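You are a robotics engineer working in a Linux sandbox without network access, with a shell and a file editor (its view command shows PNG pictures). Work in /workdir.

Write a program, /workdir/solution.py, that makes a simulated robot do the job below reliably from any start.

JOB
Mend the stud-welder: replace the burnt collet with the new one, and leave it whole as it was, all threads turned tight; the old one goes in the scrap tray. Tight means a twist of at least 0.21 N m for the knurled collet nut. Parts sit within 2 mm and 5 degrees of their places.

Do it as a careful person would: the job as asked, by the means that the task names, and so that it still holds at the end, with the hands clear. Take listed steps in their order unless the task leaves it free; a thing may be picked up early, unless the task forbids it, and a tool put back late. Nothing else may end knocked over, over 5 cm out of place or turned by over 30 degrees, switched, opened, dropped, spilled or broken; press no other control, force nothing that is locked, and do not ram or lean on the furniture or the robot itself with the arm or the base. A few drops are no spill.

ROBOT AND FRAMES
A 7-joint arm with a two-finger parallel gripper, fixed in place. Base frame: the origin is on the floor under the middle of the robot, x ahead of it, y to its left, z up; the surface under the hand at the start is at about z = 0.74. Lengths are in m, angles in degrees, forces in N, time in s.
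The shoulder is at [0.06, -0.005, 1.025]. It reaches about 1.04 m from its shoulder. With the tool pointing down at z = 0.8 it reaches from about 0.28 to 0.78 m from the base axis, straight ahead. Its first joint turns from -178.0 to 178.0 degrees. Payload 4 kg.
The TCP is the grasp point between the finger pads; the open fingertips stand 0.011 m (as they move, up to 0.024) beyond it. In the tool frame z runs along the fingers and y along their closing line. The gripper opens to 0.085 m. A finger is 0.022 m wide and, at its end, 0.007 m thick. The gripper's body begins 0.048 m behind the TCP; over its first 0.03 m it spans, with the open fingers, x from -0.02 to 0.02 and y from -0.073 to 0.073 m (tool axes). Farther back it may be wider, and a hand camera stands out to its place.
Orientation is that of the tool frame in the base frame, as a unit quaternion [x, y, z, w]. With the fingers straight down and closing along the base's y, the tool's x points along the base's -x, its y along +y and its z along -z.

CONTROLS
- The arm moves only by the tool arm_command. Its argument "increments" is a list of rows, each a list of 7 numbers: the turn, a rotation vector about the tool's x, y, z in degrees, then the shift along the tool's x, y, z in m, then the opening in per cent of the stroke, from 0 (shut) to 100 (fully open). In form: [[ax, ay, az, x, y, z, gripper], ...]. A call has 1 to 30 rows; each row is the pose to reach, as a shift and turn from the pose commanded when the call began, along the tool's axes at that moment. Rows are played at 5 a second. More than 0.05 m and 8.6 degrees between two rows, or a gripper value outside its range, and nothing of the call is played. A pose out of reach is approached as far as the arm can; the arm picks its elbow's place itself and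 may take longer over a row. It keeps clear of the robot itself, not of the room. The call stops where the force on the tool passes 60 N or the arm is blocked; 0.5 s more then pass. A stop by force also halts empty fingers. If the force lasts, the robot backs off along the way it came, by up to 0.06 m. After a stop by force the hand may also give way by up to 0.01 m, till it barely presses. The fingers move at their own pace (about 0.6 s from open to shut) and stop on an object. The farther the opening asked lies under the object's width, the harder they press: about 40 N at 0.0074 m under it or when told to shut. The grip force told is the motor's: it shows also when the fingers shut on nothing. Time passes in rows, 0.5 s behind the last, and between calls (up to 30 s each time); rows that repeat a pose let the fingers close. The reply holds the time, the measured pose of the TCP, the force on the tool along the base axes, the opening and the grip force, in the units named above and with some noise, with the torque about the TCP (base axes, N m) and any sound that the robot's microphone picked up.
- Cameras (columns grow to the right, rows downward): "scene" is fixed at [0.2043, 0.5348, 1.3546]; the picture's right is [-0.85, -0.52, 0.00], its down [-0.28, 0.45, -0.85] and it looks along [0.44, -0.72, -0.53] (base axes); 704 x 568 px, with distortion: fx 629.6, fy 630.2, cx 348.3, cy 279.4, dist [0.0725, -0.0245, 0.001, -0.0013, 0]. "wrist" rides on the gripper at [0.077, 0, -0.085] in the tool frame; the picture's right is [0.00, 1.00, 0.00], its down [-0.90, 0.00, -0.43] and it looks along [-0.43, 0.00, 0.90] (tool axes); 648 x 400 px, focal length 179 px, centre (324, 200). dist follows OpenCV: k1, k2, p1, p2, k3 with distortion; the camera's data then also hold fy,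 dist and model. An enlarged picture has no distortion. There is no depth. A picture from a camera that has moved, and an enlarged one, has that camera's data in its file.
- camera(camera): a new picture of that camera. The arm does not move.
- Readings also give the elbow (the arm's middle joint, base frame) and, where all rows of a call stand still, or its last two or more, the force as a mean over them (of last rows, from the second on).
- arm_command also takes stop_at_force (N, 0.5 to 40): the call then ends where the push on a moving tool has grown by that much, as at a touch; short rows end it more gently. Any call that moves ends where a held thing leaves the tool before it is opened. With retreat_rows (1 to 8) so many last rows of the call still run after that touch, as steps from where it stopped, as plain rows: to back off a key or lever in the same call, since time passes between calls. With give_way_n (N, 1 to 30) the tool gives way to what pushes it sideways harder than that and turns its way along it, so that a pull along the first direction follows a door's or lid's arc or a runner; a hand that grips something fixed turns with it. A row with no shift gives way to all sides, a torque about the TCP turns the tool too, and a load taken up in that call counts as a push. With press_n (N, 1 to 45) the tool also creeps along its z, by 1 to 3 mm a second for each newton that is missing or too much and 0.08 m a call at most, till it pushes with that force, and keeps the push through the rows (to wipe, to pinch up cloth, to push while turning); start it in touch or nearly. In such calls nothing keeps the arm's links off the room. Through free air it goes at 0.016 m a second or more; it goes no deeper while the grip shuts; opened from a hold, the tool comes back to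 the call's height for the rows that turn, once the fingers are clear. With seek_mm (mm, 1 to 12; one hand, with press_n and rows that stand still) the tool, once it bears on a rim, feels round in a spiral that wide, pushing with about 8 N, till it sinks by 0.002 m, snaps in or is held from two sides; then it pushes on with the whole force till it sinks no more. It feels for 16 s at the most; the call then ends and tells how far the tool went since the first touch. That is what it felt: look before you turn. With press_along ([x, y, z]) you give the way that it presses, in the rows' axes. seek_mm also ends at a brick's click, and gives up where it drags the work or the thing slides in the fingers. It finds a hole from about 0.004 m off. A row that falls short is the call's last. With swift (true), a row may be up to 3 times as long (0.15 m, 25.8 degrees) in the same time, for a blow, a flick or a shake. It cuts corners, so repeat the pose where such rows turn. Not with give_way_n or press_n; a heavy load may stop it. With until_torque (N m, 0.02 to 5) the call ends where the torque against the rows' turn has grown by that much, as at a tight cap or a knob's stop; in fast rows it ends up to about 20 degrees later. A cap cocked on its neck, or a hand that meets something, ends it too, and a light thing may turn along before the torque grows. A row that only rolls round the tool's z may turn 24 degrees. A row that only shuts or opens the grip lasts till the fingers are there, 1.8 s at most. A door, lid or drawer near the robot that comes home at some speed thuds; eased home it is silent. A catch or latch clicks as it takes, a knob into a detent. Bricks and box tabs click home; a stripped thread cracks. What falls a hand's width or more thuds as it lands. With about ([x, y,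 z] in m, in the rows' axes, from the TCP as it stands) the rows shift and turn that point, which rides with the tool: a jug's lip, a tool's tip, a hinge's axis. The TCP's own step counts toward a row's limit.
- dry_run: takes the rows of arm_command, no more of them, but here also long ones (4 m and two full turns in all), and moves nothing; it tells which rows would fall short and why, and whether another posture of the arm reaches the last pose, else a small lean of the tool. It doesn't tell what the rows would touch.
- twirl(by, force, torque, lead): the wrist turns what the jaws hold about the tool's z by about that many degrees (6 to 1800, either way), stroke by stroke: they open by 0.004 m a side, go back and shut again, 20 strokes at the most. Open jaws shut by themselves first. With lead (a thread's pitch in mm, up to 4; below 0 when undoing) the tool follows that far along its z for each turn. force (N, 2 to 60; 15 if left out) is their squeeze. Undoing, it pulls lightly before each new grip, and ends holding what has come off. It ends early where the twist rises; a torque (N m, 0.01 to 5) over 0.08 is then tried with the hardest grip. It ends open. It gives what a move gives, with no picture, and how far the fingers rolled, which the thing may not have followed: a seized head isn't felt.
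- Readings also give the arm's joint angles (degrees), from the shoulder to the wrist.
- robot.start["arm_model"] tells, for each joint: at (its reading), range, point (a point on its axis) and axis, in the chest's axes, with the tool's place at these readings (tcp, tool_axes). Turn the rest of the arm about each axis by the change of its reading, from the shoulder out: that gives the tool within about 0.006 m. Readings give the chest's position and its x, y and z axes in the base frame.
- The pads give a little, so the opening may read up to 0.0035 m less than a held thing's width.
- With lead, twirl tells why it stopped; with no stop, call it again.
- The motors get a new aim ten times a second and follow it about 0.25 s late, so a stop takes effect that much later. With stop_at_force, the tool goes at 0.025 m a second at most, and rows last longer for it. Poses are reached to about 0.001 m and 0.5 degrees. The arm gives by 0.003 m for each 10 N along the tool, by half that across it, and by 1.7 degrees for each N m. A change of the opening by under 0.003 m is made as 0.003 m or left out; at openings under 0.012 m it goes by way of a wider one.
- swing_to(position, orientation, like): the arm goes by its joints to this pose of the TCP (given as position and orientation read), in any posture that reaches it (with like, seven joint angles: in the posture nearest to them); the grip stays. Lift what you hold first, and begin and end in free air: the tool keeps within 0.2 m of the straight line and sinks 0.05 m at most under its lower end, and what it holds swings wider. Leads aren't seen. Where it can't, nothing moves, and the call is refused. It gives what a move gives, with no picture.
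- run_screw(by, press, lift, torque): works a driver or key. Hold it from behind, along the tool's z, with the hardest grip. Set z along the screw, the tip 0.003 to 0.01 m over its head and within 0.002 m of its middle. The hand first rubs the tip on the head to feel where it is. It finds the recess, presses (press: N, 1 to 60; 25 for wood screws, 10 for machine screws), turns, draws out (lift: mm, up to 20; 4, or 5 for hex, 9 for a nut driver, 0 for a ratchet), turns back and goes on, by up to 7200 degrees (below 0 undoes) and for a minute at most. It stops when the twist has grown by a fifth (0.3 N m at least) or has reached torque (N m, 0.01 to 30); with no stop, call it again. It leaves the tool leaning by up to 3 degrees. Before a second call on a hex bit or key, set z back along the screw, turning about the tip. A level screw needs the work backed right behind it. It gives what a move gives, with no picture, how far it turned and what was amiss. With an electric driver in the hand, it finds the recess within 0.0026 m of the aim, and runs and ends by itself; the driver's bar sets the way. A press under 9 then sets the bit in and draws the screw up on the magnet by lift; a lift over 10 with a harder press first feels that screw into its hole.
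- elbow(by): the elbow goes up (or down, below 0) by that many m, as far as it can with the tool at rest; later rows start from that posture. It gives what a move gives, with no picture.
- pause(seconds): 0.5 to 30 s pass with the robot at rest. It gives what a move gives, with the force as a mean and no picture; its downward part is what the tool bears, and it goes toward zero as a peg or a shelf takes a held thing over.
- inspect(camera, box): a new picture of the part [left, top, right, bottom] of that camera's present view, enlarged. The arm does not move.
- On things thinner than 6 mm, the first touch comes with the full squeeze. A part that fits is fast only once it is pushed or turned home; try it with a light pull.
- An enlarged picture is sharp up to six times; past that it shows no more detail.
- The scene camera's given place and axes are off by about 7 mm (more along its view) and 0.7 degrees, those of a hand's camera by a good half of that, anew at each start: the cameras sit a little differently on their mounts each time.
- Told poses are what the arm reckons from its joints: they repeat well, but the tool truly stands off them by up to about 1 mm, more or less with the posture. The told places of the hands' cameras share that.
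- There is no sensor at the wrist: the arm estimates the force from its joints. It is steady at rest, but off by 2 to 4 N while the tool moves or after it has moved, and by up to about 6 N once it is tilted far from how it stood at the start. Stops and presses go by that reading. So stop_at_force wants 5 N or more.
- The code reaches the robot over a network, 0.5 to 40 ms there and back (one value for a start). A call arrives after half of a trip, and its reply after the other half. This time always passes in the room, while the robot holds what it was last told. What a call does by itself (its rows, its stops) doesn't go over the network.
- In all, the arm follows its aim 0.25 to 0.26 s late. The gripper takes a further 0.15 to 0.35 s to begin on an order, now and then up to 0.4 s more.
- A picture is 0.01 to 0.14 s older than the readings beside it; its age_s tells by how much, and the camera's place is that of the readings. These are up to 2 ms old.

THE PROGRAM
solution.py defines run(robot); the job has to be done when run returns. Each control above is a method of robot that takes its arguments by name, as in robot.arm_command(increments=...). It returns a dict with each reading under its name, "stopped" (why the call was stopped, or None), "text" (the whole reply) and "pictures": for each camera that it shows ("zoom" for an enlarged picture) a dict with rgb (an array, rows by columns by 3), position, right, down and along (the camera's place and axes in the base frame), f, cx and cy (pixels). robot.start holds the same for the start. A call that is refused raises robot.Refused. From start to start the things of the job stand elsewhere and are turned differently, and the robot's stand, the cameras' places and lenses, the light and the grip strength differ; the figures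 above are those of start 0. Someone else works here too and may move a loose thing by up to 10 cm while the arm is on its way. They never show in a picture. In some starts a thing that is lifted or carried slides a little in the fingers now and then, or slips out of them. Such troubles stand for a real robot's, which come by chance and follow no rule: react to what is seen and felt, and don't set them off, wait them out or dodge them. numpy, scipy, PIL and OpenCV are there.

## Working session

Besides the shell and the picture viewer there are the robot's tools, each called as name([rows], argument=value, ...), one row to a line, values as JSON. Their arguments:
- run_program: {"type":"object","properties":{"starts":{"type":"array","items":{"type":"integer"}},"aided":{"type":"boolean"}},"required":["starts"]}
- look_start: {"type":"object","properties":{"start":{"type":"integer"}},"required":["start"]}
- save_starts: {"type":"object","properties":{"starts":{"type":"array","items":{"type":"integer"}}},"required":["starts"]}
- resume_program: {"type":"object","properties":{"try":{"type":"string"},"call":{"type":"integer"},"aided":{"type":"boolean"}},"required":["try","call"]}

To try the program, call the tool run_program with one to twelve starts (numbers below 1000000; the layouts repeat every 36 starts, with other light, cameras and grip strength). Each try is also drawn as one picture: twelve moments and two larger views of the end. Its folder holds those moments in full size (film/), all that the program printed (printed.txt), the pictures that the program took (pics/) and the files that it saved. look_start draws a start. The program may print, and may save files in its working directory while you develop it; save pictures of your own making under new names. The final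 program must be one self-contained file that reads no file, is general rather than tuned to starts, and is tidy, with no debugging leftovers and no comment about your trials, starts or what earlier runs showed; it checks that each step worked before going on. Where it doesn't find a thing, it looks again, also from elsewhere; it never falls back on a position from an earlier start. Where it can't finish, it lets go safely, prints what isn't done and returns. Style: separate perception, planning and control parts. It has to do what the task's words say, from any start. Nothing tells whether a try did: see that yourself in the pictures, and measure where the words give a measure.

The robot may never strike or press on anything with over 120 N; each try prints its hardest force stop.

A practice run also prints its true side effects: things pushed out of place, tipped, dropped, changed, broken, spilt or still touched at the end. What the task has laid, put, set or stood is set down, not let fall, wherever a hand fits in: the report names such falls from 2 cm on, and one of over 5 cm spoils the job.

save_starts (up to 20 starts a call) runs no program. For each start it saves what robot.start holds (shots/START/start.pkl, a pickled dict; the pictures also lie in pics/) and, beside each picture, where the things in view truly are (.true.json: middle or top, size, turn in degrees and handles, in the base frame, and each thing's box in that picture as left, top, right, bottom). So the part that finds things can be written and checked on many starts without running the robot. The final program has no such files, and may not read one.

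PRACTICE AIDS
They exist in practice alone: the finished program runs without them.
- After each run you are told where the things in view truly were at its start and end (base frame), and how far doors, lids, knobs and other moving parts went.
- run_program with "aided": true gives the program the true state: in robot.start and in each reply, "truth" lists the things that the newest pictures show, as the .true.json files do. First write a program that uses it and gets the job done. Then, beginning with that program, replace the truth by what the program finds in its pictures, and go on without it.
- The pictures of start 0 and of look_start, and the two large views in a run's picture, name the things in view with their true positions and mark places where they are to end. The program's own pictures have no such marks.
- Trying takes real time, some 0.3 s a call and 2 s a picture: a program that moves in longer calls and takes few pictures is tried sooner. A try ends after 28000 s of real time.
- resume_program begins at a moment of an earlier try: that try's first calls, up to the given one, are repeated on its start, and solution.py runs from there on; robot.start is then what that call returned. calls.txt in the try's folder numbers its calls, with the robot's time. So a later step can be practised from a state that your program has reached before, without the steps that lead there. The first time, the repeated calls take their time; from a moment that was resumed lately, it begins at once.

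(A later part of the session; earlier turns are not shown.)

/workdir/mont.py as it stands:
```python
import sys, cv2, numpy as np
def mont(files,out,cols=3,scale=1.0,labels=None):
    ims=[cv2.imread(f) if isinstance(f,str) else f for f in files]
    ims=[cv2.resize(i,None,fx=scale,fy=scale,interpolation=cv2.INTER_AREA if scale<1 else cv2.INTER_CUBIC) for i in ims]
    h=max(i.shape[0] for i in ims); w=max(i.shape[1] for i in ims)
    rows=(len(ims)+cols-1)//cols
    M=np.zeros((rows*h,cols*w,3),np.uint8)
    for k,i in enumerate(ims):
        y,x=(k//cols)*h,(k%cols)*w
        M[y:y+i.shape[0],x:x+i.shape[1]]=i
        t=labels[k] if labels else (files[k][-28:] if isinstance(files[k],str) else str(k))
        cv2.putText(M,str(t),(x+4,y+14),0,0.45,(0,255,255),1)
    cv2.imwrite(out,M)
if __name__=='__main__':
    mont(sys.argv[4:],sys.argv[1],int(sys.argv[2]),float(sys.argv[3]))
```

View /workdir/v/a.png

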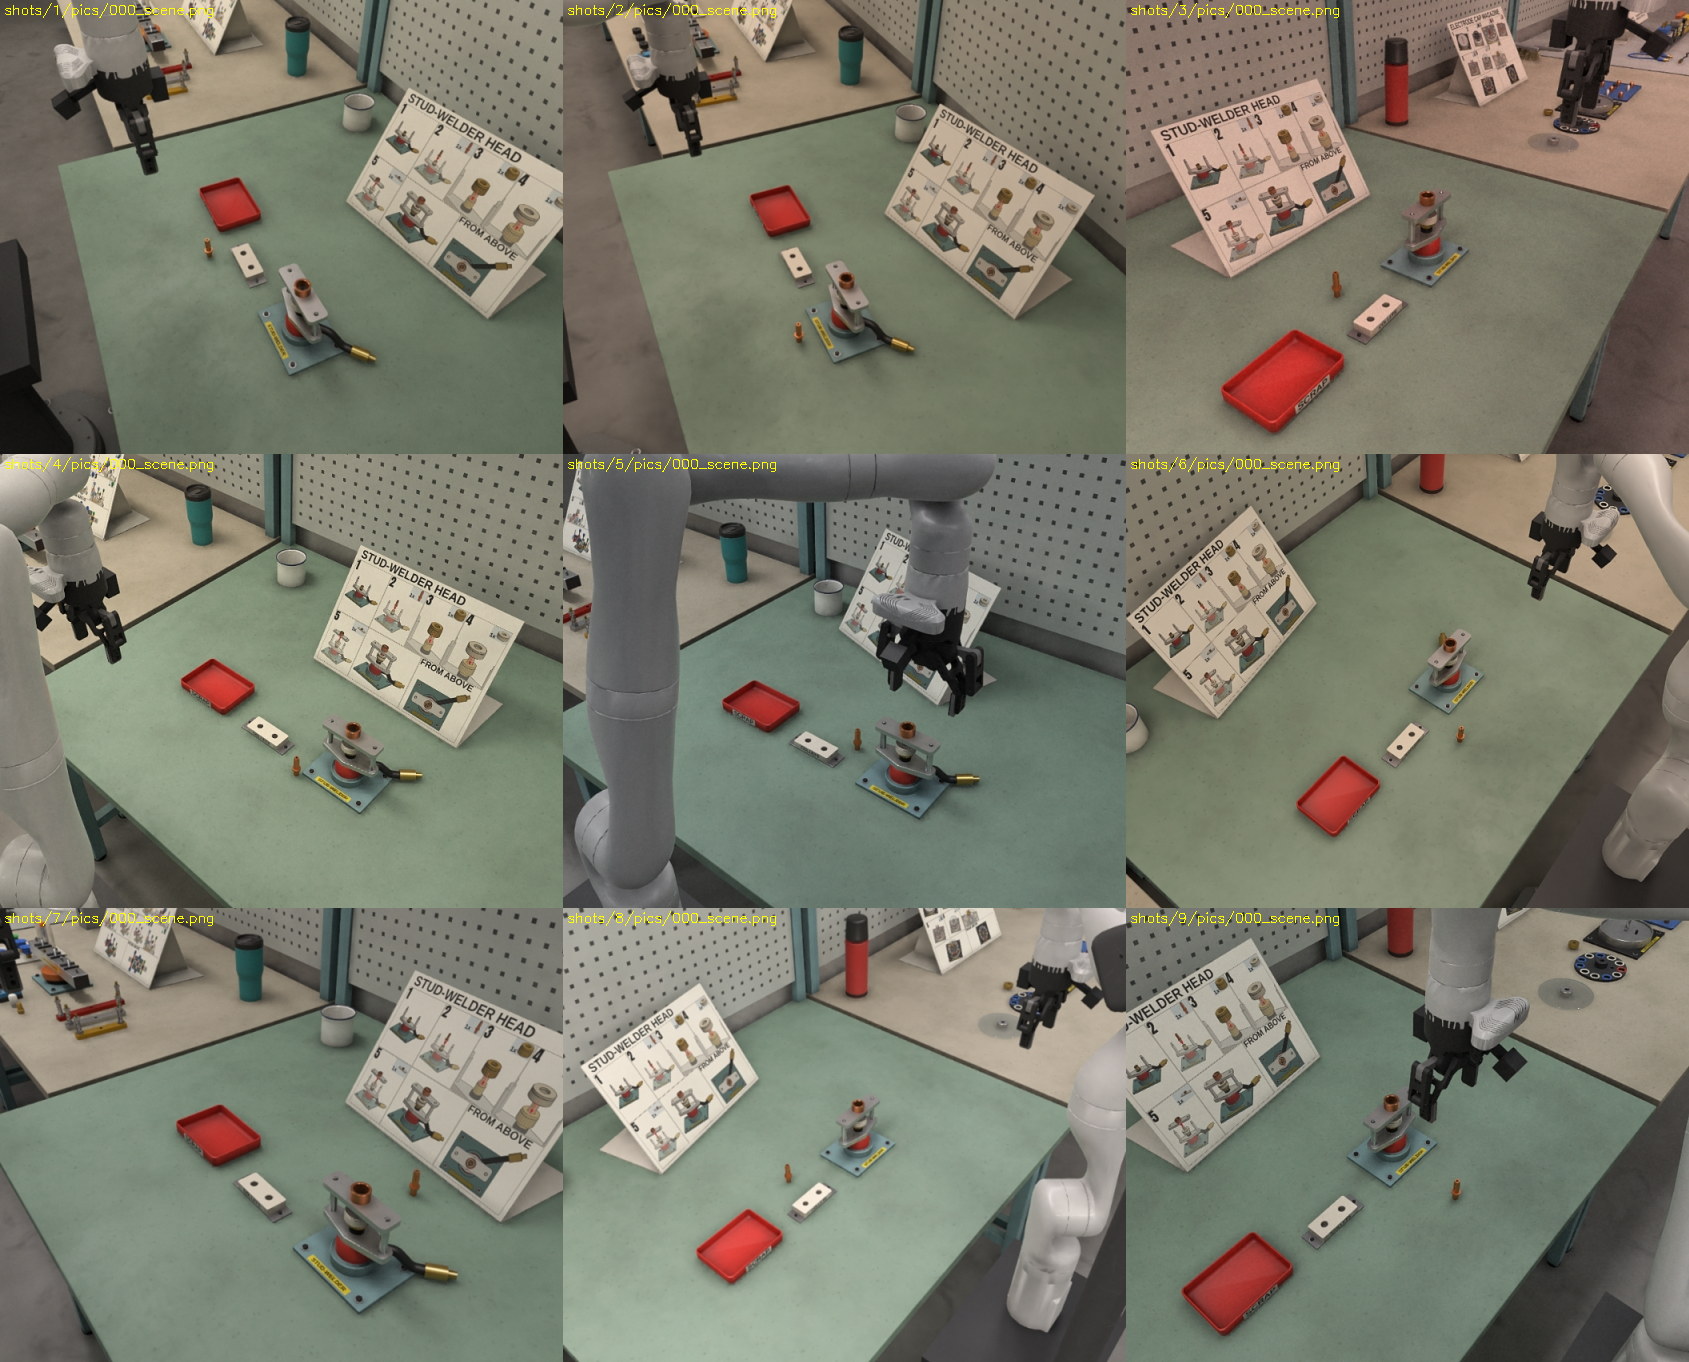

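View /workdir/v/b.png

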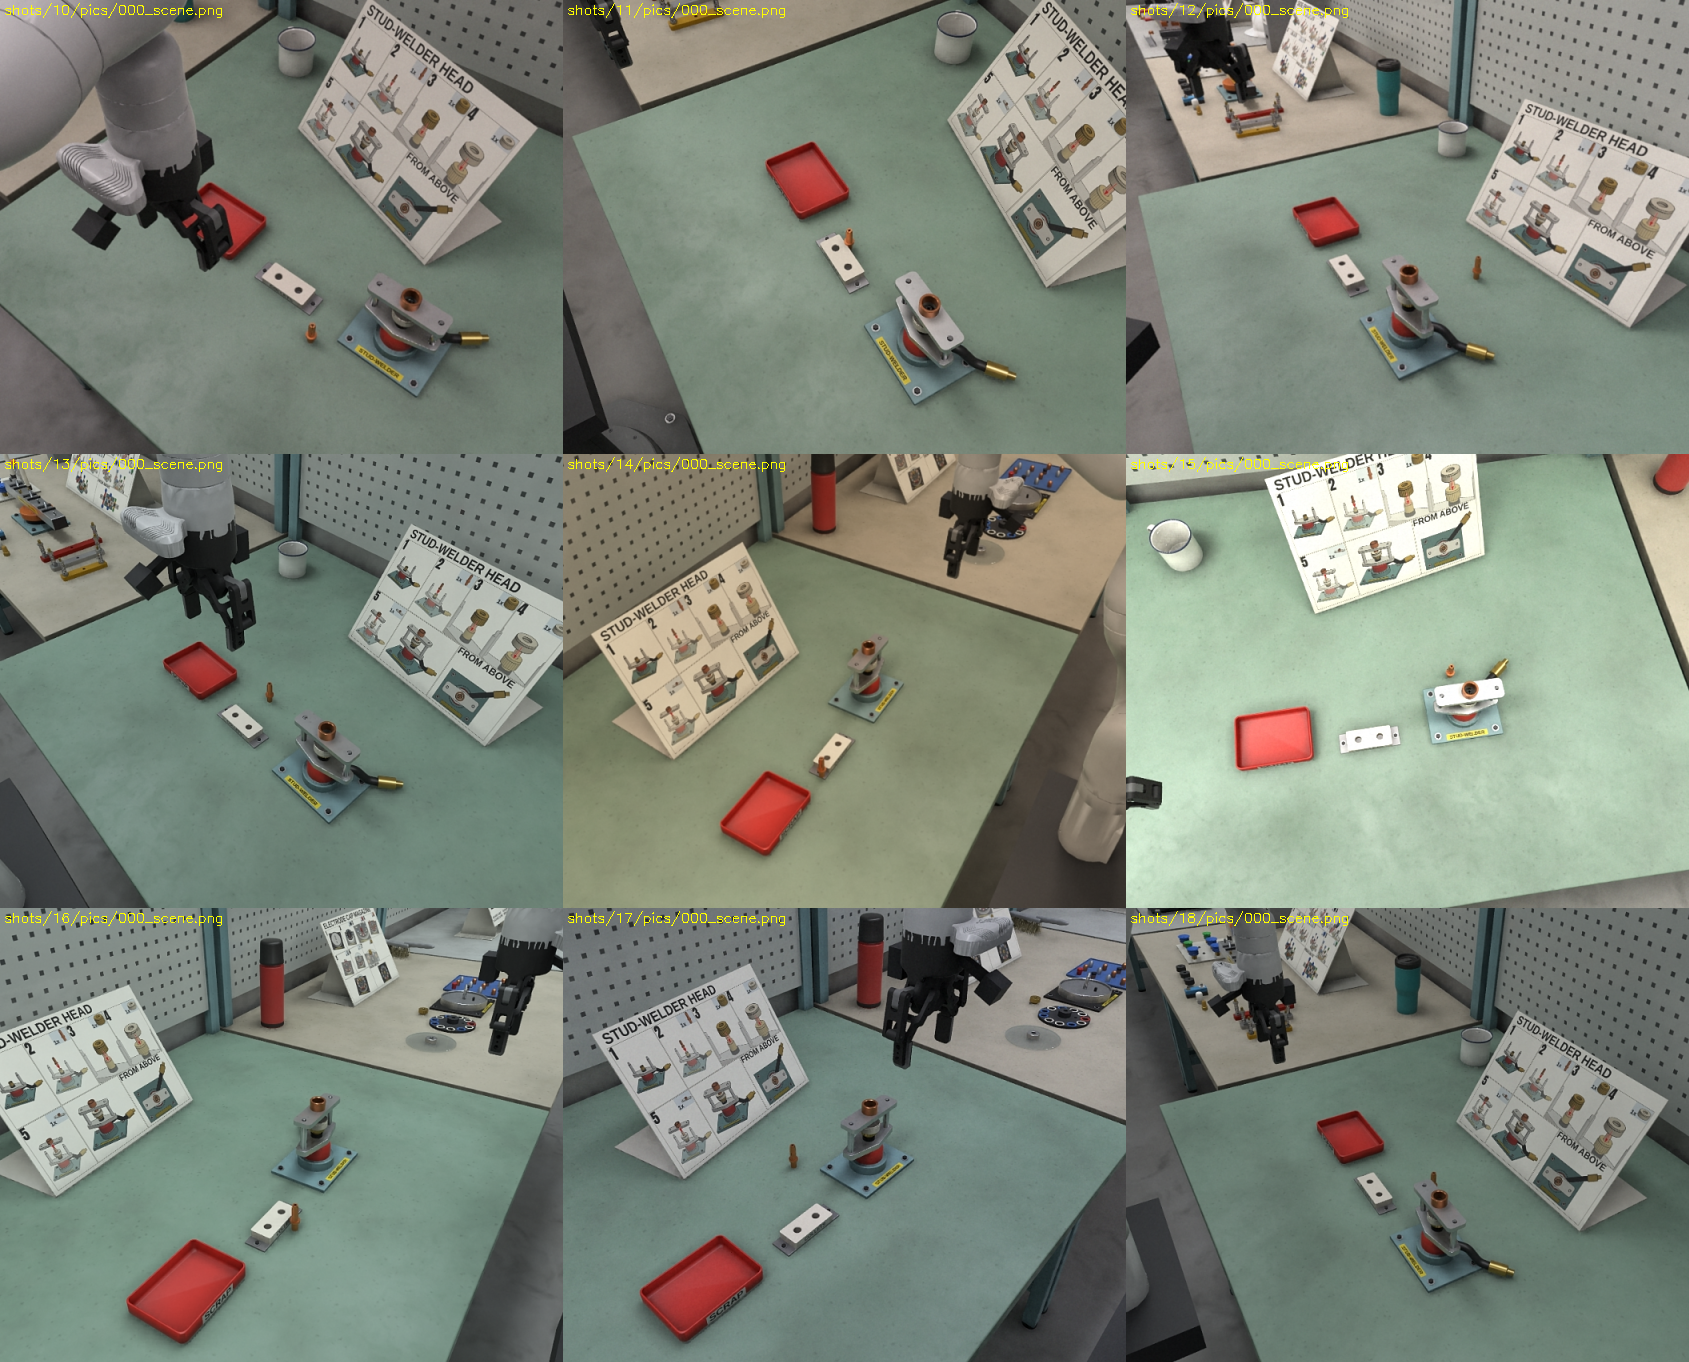

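View /workdir/v/c.png

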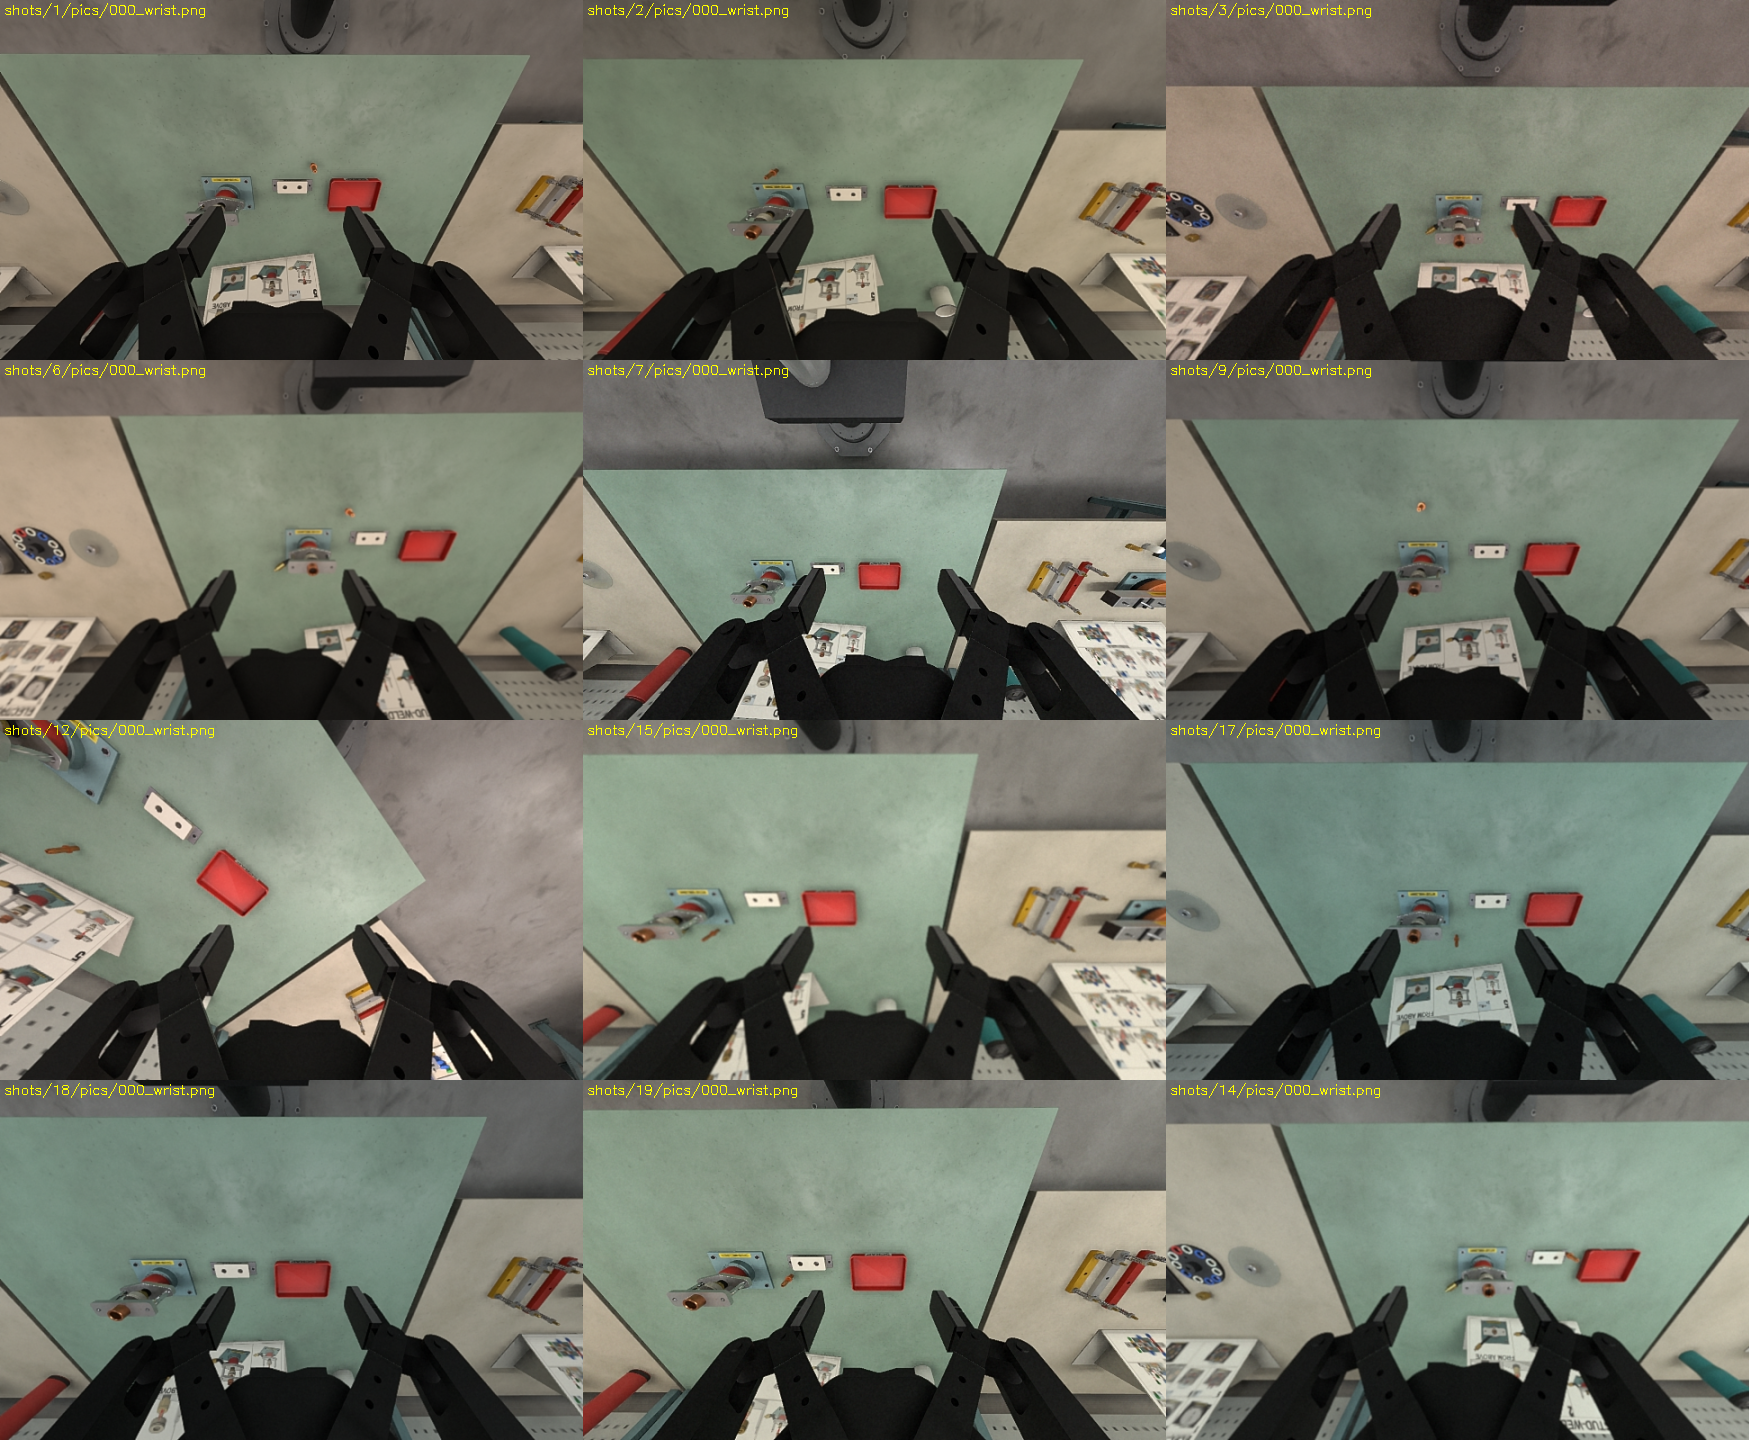

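```bash
cd /workdir; cat > solution.py <<'E'
def run(robot):
    robot.inspect(camera="scene", box=[460,150,600,260])
    robot.inspect(camera="scene", box=[560,170,704,310])
    robot.inspect(camera="scene", box=[430,210,590,330])
    robot.inspect(camera="scene", box=[530,260,680,380])
    robot.inspect(camera="scene", box=[340,320,540,520])
    robot.inspect(camera="scene", box=[380,320,500,430])
E
```

```text
(no output)
```

run_program(starts=[7], aided=true)

```text
start 7: the program ran to its end; ended at 0 s after 6 calls; force stops 0; side effects: none; picture: runs/003_start7/film.png
truly, at the start (base frame, m): new collet middle [0.826, -0.182, 0.767], turned -147.0 degrees; white spatter guard middle [0.64, -0.23, 0.841], turned -90.0 degrees; knurled collet nut middle [0.64, -0.23, 0.835], turned -90.0 degrees; gun foot middle [0.64, -0.23, 0.876], turned -90.0 degrees; scrap top [0.64, 0.16, 0.744], turned -90.0 degrees
truly, at the end (base frame, m): new collet middle [0.826, -0.182, 0.767], turned -147.0 degrees; white spatter guard middle [0.64, -0.23, 0.841], turned -90.0 degrees; knurled collet nut middle [0.64, -0.23, 0.835], turned -90.0 degrees; gun foot middle [0.64, -0.23, 0.876], turned -90.0 degrees; scrap top [0.64, 0.16, 0.744], turned -90.0 degrees
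```

```bash
cd /workdir; d=$(ls -d runs/*_start7|tail -1); python3 mont.py v/a.png 3 0.9 $d/pics/*zoom.png
```

```text
(no output)
```

View /workdir/v/a.png

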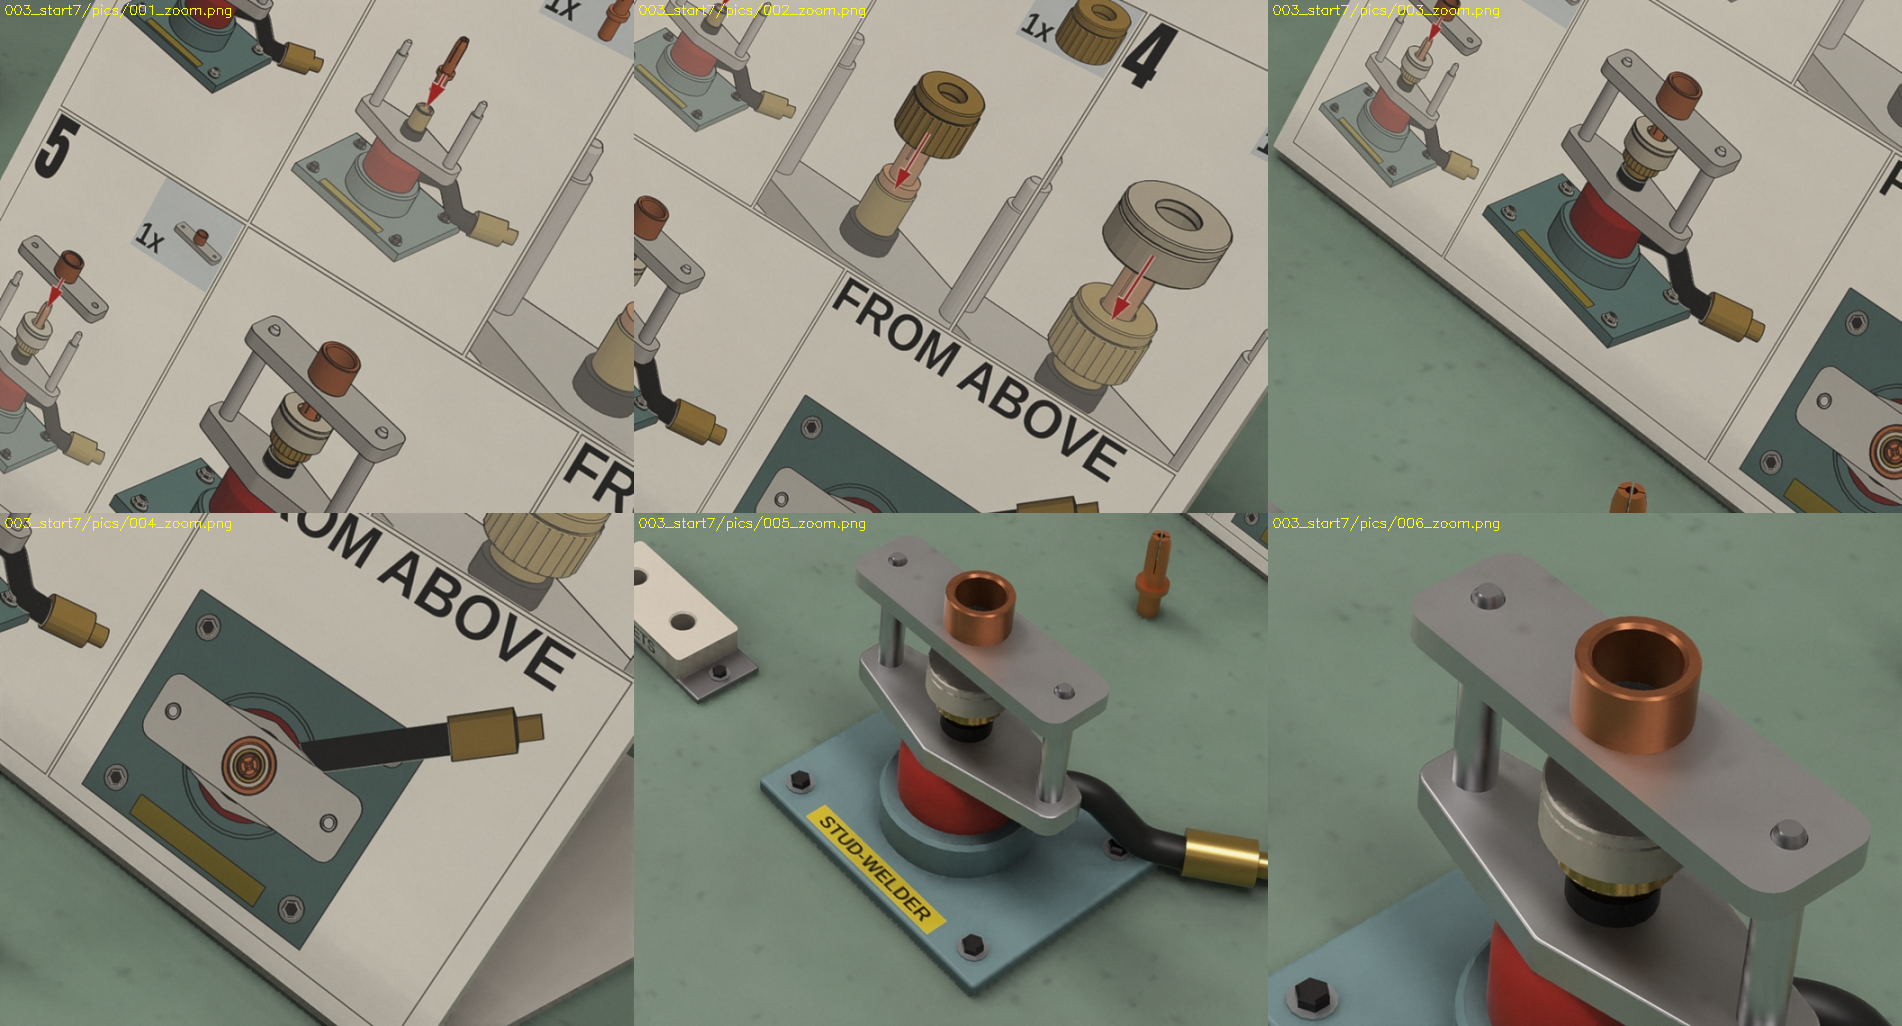

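```bash
cd /workdir; cat > lib0.py <<'E'
import numpy as np, cv2, time
from scipy.spatial.transform import Rotation as Rot
np.set_printoptions(precision=4, suppress=True, linewidth=160)
def down(yaw):
    """fingers down; yaw 0: closing along base y, camera on the -x side"""
    return Rot.from_euler('z',yaw,degrees=True).as_matrix()@np.diag([-1.,1,-1])
def pct(w): return float(np.clip(w/0.085*100,0,100))
class Arm:
    def __init__(s,robot):
        s.robot=robot; s.take(robot.start); s.sync(); s.g=pct(s.w)
    def take(s,r):
        s.r=r
        s.pm=np.array(r['position']); s.Rm=Rot.from_quat(r['orientation']).as_matrix()
        s.F=np.array(r['ft_force']); s.T=np.array(r['ft_torque']); s.w=r['grip_width']
        return r
    def sync(s): s.p=s.pm.copy(); s.R=s.Rm.copy()
    def yaw(s): return np.degrees(np.arctan2(-s.Rm[1,0],-s.Rm[0,0]))
    def say(s,tag=''):
        r=s.r
        tilt=np.degrees(s.Rm[:2,2])
        print(f"{tag:14s} t={r['time']:.1f} p={s.pm} d={np.round((s.pm-s.p)*1000,1)} yaw={s.yaw():.1f} tilt={np.round(tilt,1)} F={np.round(s.F,1)} T={np.round(s.T,2)} w={s.w*1000:.1f} gf={r['grasp_force']} st={r['stopped']}")
    def move(s,p=None,R=None,w=None,step=0.03,astep=8,hold=0,**kw):
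        p=s.p if p is None else np.array(p,float); R=s.R if R is None else R
        if w is not None: s.g=pct(w)
        rv=Rot.from_matrix(s.R.T@R).as_rotvec(degrees=True)
        n=max(1,int(np.ceil(np.linalg.norm(p-s.p)/step-1e-9)),int(np.ceil(np.linalg.norm(rv)/astep-1e-9)))
        p0,R0=s.p.copy(),s.R.copy()
        poses=[(p0+(p-p0)*k/n,R0@Rot.from_rotvec(rv*k/n,degrees=True).as_matrix()) for k in range(1,n+1)]
        poses+=[poses[-1]]*hold
        for i in range(0,len(poses),30):
            ch=poses[i:i+30]
            rows=[[*Rot.from_matrix(s.R.T@Rk).as_rotvec(degrees=True),*(s.R.T@(pk-s.p)),s.g] for pk,Rk in ch]
            r=s.take(s.robot.arm_command(increments=[[float(v) for v in x] for x in rows],**kw))
            if r['stopped']: s.sync(); break
            s.p,s.R=ch[-1]
        return r
    def grip(s,w,hold=1): return s.move(w=w,hold=hold)
    def pause(s,t=0.5): return s.take(s.robot.pause(seconds=t))
    def zoom(s,P,half,cam='wrist'):
        c=s.robot.start['pictures'][cam] if 'pictures' in s.robot.start and cam in s.robot.start['pictures'] else None
        if cam=='wrist':
            pos=s.pm+s.Rm@np.array([0.077,0,-0.085]); ax=[s.Rm@np.array(v) for v in ([0,1,0],[-.9034,0,-.4288],[-.4288,0,.9034])]
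            f,cx,cy,W,H=(c['f'] if c else 179),324,200,648,400
        else:
            pos=c['position']; ax=[c['right'],c['down'],c['along']]; f,cx,cy=c['f'],c['cx'],c['cy']; H,W=c['rgb'].shape[:2]
        q=np.array([a@(np.array(P)-pos) for a in ax]); u,v=cx+f*q[0]/q[2],cy+f*q[1]/q[2]
        h=f*half/q[2]; hw=h*W/H
        box=[int(max(0,u-hw)),int(max(0,v-h)),int(min(W,u+hw)),int(min(H,v+h))]
        r=s.robot.inspect(camera=cam,box=box); s.zr=r
        return r['pictures']['zoom']
def truth(r,name):
    for t in r.get('truth',[]):
        if t['name']==name: return t
def tsay(r):
    for t in r.get('truth',[]): print('     ',t['name'],t.get('centre',t.get('top')),t.get('yaw'),t.get('tilt'))
E
cat > e1.py <<'E'
def run(robot):
    a=Arm(robot); print(robot.start['truth'])
    W=np.array([0.59,-0.23,0])
    r=a.move(W+[0,0,1.0],down(0)); a.say('above'); print(r['text']); print(r.keys(), r['pictures'].keys())
    a.zoom(W+[0,0,0.87],0.05)
    a.move(W+[0,0,0.93],down(0)); a.say('above')
    a.zoom(W+[0,0,0.87],0.05)
    robot.camera(camera='wrist')
    # side view
    a.move(W+[-0.12,0,0.95],down(0)); a.say()
    R=Rot.from_euler('y',-55,degrees=True).as_matrix()@down(0)
    a.move(W+[-0.10,0,0.945],R); a.say('side')
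    a.zoom(W+[0,0,0.84],0.06)
    robot.camera(camera='scene')
    a.move(W+[-0.12,0,0.98],down(0)); a.say()
    a.move(W+[0,0,0.98],down(90)); a.say(); print(a.r['joint angles'])
    a.zoom(W+[0,0,0.87],0.07)
    a.move(W+[0,0,0.98],down(0)); a.say()
    a.move(W+[0,0,0.98],down(-90)); a.say(); print(a.r['joint angles'])
    a.zoom(W+[0,0,0.87],0.07)
E
cat lib0.py e1.py > solution.py
```

```text
(no output)
```

run_program(starts=[0], aided=true)

```text
start 0: the program ran to its end; ended at 19 s after 15 calls; force stops 0; side effects: none; picture: runs/004_start0/film.png
truly, at the start (base frame, m): new collet middle [0.56, -0.008, 0.771], turned 169.0 degrees; white spatter guard middle [0.59, -0.23, 0.841], turned -90.0 degrees; knurled collet nut middle [0.59, -0.23, 0.835], turned -90.0 degrees; gun foot middle [0.59, -0.23, 0.876], turned -90.0 degrees; scrap top [0.59, 0.16, 0.744], turned -90.0 degrees
truly, at the end (base frame, m): new collet middle [0.56, -0.008, 0.771], turned 169.0 degrees; white spatter guard middle [0.59, -0.23, 0.841], turned -90.0 degrees; knurled collet nut middle [0.59, -0.23, 0.835], turned -90.0 degrees; gun foot middle [0.59, -0.23, 0.876], turned -90.0 degrees; burnt collet middle [0.59, -0.23, 0.845], turned -90.0 degrees; scrap top [0.59, 0.16, 0.744], turned -90.0 degrees; leaflet middle [0.92, 0.029, 0.873], turned -75.0 degrees
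, 0.841], 'size': [0.04, 0.04, 0.016], 'yaw': -90.0, 'tilt': 0, 'foot_top_z': [0.833, 0.849]}, {'name': 'knurled collet nut', 'centre': [0.59, -0.23, 0.835], 'size': [0.032, 0.032, 0.02], 'yaw': -90.0, 'tilt': 0, 'foot_top_z': [0.825, 0.845]}, {'name': 'gun foot', 'centre': [0.59, -0.23, 0.876], 'size': [0.128, 0.038, 0.027], 'yaw': -90.0, 'tilt': 0, 'foot_top_z': [0.862, 0.889]}, {'name': 'scrap', 'top': [0.59, 0.16, 0.744], 'size': [0.144, 0.104], 'yaw': -90.0}]
above          t=1.9 p=[ 0.5902 -0.2308  0.9997] d=[ 0.2 -0.8 -0.3] yaw=0.0 tilt=[-0.2  0.1] F=[ 0.3  0.2 -0.3] T=[-0.04  0.24 -0.17] w=85.3 gf=0.0 st=None
time: 1.9
position: [0.5902, -0.2308, 0.9997]
orientation: [0.0, 1.0, 0.001, -0.002]
ft_force: [0.3, 0.2, -0.3]
ft_torque: [-0.04, 0.24, -0.17]
grip_width: 0.0853
grasp_force: 0.0
joint angles: [-12.9, 40.2, 23.4, 58.5, -14.9, 84.0, -147.1]
elbow: [0.325, -0.0671, 1.3438]
joints allow a turn about the tool's z of: [30.0, -360.0]
chest position: [-0.0001, -0.0001, 1.0249]
chest axes: [[1.0, 0.0, 0.0], [0.0, 1.0, 0.0], [0.0, 0.0, 1.0]]
dict_keys(['stopped', 'text', 'time', 'position', 'orientation', 'ft_force', 'ft_torque', 'grip_width', 'grasp_force', 'joint angles', 'elbow', "joints allow a turn about the tool's z of", 'chest position', 'chest axes', 'truth', 'pictures']) dict_keys([])
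above          t=3.1 p=[ 0.5899 -0.2299  0.9299] d=[-0.1  0.1 -0.1] yaw=-0.0 tilt=[0.  0.1] F=[-0.3  1.6 -0.2] T=[-0.06  0.03 -0.1 ] w=85.3 gf=0.1 st=None
               t=4.6 p=[ 0.4697 -0.2299  0.9505] d=[-0.3  0.1  0.5] yaw=-0.0 tilt=[0.2 0. ] F=[-0.1  0.6 -0.5] T=[ 0.28  0.03 -0.12] w=85.3 gf=0.0 st=None
side           t=7.5 p=[ 0.49   -0.2301  0.9447] d=[ 0.  -0.1 -0.3] yaw=-0.3 tilt=[46.9  0. ] F=[-1.5  1.3 -3. ] T=[-0.13 -0.63 -0.32] w=85.3 gf=0.1 st=None
               t=10.5 p=[ 0.4698 -0.2308  0.98  ] d=[-0.2 -0.8  0. ] yaw=-0.1 tilt=[ 0.2 -0.1] F=[ 0.6  0.7 -1.2] T=[ 0.17  0.21 -0.06] w=85.3 gf=0.0 st=None
               t=13.4 p=[ 0.5896 -0.2312  0.98  ] d=[-0.4 -1.2  0. ] yaw=90.2 tilt=[ 0.  -0.2] F=[ 0.   1.8 -1.1] T=[-0.11  0.05 -0.15] w=85.3 gf=0.1 st=None
[-20.3, 39.7, 7.0, 61.2, -4.4, 79.3, -63.3]
               t=16.3 p=[ 0.5901 -0.23    0.9801] d=[0.1 0.  0.1] yaw=-0.3 tilt=[ 0.1 -0.2] F=[ 0.8 -0.1 -0.1] T=[0.16 0.28 0.02] w=85.3 gf=0.1 st=None
               t=19.2 p=[ 0.5885 -0.2298  0.9791] d=[-1.5  0.2 -0.9] yaw=-59.1 tilt=[0.3 0.1] F=[ 1.1 -0.4 -2.1] T=[0.15 0.35 0.01] w=85.3 gf=0.1 st=None
[5.2, 72.1, 112.4, 63.7, -82.9, 117.4, -175.4]
```

```bash
cd /workdir; d=$(ls -d runs/*|tail -1); cat $d/printed.txt; ls $d/pics; python3 mont.py v/a.png 3 0.9 $(ls $d/pics/*.png | tail -n +3)
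```

```text
[{'name': 'new collet', 'centre': [0.56, -0.008, 0.771], 'size': [0.018, 0.018, 0.054], 'yaw': 169.0, 'tilt': 0, 'foot_top_z': [0.744, 0.798]}, {'name': 'white spatter guard', 'centre': [0.59, -0.23, 0.841], 'size': [0.04, 0.04, 0.016], 'yaw': -90.0, 'tilt': 0, 'foot_top_z': [0.833, 0.849]}, {'name': 'knurled collet nut', 'centre': [0.59, -0.23, 0.835], 'size': [0.032, 0.032, 0.02], 'yaw': -90.0, 'tilt': 0, 'foot_top_z': [0.825, 0.845]}, {'name': 'gun foot', 'centre': [0.59, -0.23, 0.876], 'size': [0.128, 0.038, 0.027], 'yaw': -90.0, 'tilt': 0, 'foot_top_z': [0.862, 0.889]}, {'name': 'scrap', 'top': [0.59, 0.16, 0.744], 'size': [0.144, 0.104], 'yaw': -90.0}]
above          t=1.9 p=[ 0.5902 -0.2308  0.9997] d=[ 0.2 -0.8 -0.3] yaw=0.0 tilt=[-0.2  0.1] F=[ 0.3  0.2 -0.3] T=[-0.04  0.24 -0.17] w=85.3 gf=0.0 st=None
time: 1.9
position: [0.5902, -0.2308, 0.9997]
orientation: [0.0, 1.0, 0.001, -0.002]
ft_force: [0.3, 0.2, -0.3]
ft_torque: [-0.04, 0.24, -0.17]
grip_width: 0.0853
grasp_force: 0.0
joint angles: [-12.9, 40.2, 23.4, 58.5, -14.9, 84.0, -147.1]
elbow: [0.325, -0.0671, 1.3438]
joints allow a turn about the tool's z of: [30.0, -360.0]
chest position: [-0.0001, -0.0001, 1.0249]
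chest axes: [[1.0, 0.0, 0.0], [0.0, 1.0, 0.0], [0.0, 0.0, 1.0]]
dict_keys(['stopped', 'text', 'time', 'position', 'orientation', 'ft_force', 'ft_torque', 'grip_width', 'grasp_force', 'joint angles', 'elbow', "joints allow a turn about the tool's z of", 'chest position', 'chest axes', 'truth', 'pictures']) dict_keys([])
above          t=3.1 p=[ 0.5899 -0.2299  0.9299] d=[-0.1  0.1 -0.1] yaw=-0.0 tilt=[0.  0.1] F=[-0.3  1.6 -0.2] T=[-0.06  0.03 -0.1 ] w=85.3 gf=0.1 st=None
               t=4.6 p=[ 0.4697 -0.2299  0.9505] d=[-0.3  0.1  0.5] yaw=-0.0 tilt=[0.2 0. ] F=[-0.1  0.6 -0.5] T=[ 0.28  0.03 -0.12] w=85.3 gf=0.0 st=None
side           t=7.5 p=[ 0.49   -0.2301  0.9447] d=[ 0.  -0.1 -0.3] yaw=-0.3 tilt=[46.9  0. ] F=[-1.5  1.3 -3. ] T=[-0.13 -0.63 -0.32] w=85.3 gf=0.1 st=None
               t=10.5 p=[ 0.4698 -0.2308  0.98  ] d=[-0.2 -0.8  0. ] yaw=-0.1 tilt=[ 0.2 -0.1] F=[ 0.6  0.7 -1.2] T=[ 0.17  0.21 -0.06] w=85.3 gf=0.0 st=None
               t=13.4 p=[ 0.5896 -0.2312  0.98  ] d=[-0.4 -1.2  0. ] yaw=90.2 tilt=[ 0.  -0.2] F=[ 0.   1.8 -1.1] T=[-0.11  0.05 -0.15] w=85.3 gf=0.1 st=None
[-20.3, 39.7, 7.0, 61.2, -4.4, 79.3, -63.3]
               t=16.3 p=[ 0.5901 -0.23    0.9801] d=[0.1 0.  0.1] yaw=-0.3 tilt=[ 0.1 -0.2] F=[ 0.8 -0.1 -0.1] T=[0.16 0.28 0.02] w=85.3 gf=0.1 st=None
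               t=19.2 p=[ 0.5885 -0.2298  0.9791] d=[-1.5  0.2 -0.9] yaw=-59.1 tilt=[0.3 0.1] F=[ 1.1 -0.4 -2.1] T=[0.15 0.35 0.01] w=85.3 gf=0.1 st=None
[5.2, 72.1, 112.4, 63.7, -82.9, 117.4, -175.4]
000_scene.json
000_scene.png
000_wrist.json
000_wrist.png
002_zoom.json
002_zoom.png
004_zoom.json
004_zoom.png
005_wrist.json
005_wrist.png
009_zoom.json
009_zoom.png
010_scene.json
010_scene.png
014_zoom.json
014_zoom.png
018_zoom.json
018_zoom.png
```

View /workdir/v/a.png

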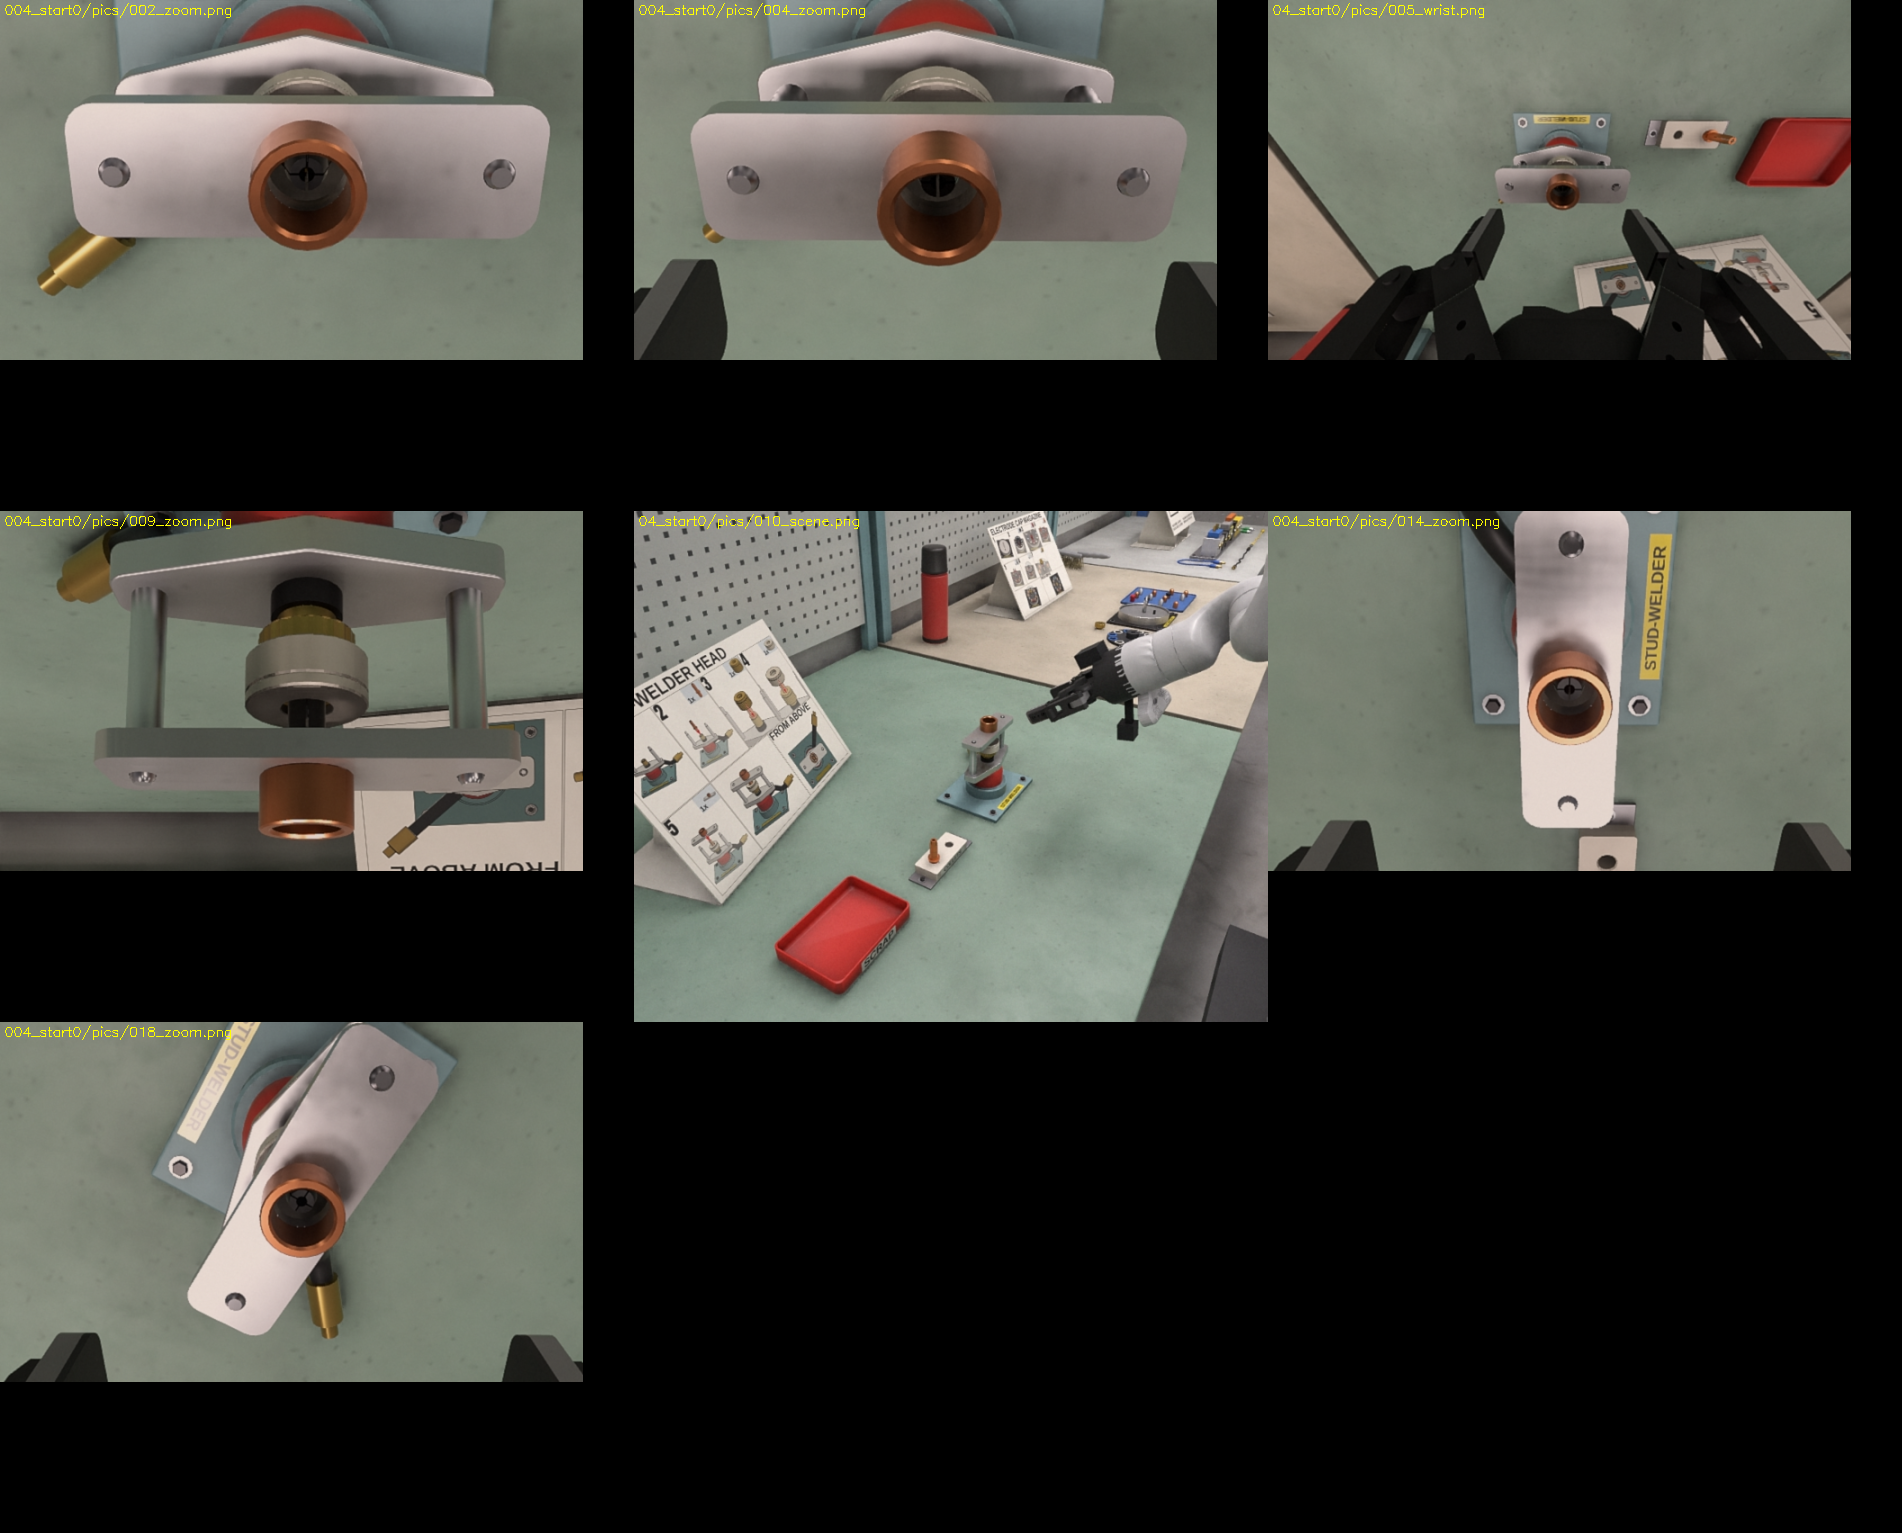

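```bash
cd /workdir; cat > e2.py <<'E'
def run(robot):
    a=Arm(robot)
    W=np.array([0.59,-0.23,0]); R=down(90)
    Z=lambda z:np.array([0,0,z])
    a.move(W+Z(0.95),R,w=0.06); a.say('above')
    a.move(W+Z(0.886),step=0.02,stop_at_force=8); a.say('at foot')
    a.grip(0.030,2); a.say('grip')
    a.zoom(W+Z(0.87),0.06)
    a.move(W+Z(0.906),step=0.002); a.say('lift')
    a.move(W+Z(0.95)); a.say('lift')
    P=np.array([0.45,-0.36,0])
    a.move(P+Z(0.95)); a.move(P+Z(0.775)); a.say()
    a.move(P+Z(0.755),step=0.002,stop_at_force=6); a.say('foot down')
    a.grip(0.06); a.move(P+Z(0.93)); a.move(W+Z(0.93)); a.zoom(W+Z(0.85),0.05); tsay(a.zr)
    a.move(W+Z(0.8575),step=0.02,stop_at_force=8); a.say('at guard')
    a.grip(0.035,2); a.say('grip')
    a.zoom(W+Z(0.84),0.04)
    a.move(W+Z(0.862),step=0.001); a.say('lift')
    a.move(W+Z(0.88),step=0.002); a.say('lift')
    a.move(W+Z(0.93)); a.say('lift')
    P=np.array([0.45,-0.22,0])
    a.move(P+Z(0.93)); a.move(P+Z(0.775)); a.say()
    a.move(P+Z(0.755),step=0.002,stop_at_force=6); a.say('guard down')
    a.grip(0.06); a.move(P+Z(0.93)); a.move(W+Z(0.93),w=0.045); a.zoom(W+Z(0.85),0.05); tsay(a.zr)
    a.move(W+Z(0.852),step=0.02,stop_at_force=8); a.say('at nut')
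    a.zoom(W+Z(0.835),0.04)
    robot.camera(camera='scene')
E
cat lib0.py e2.py > solution.py
```

```text
(no output)
```

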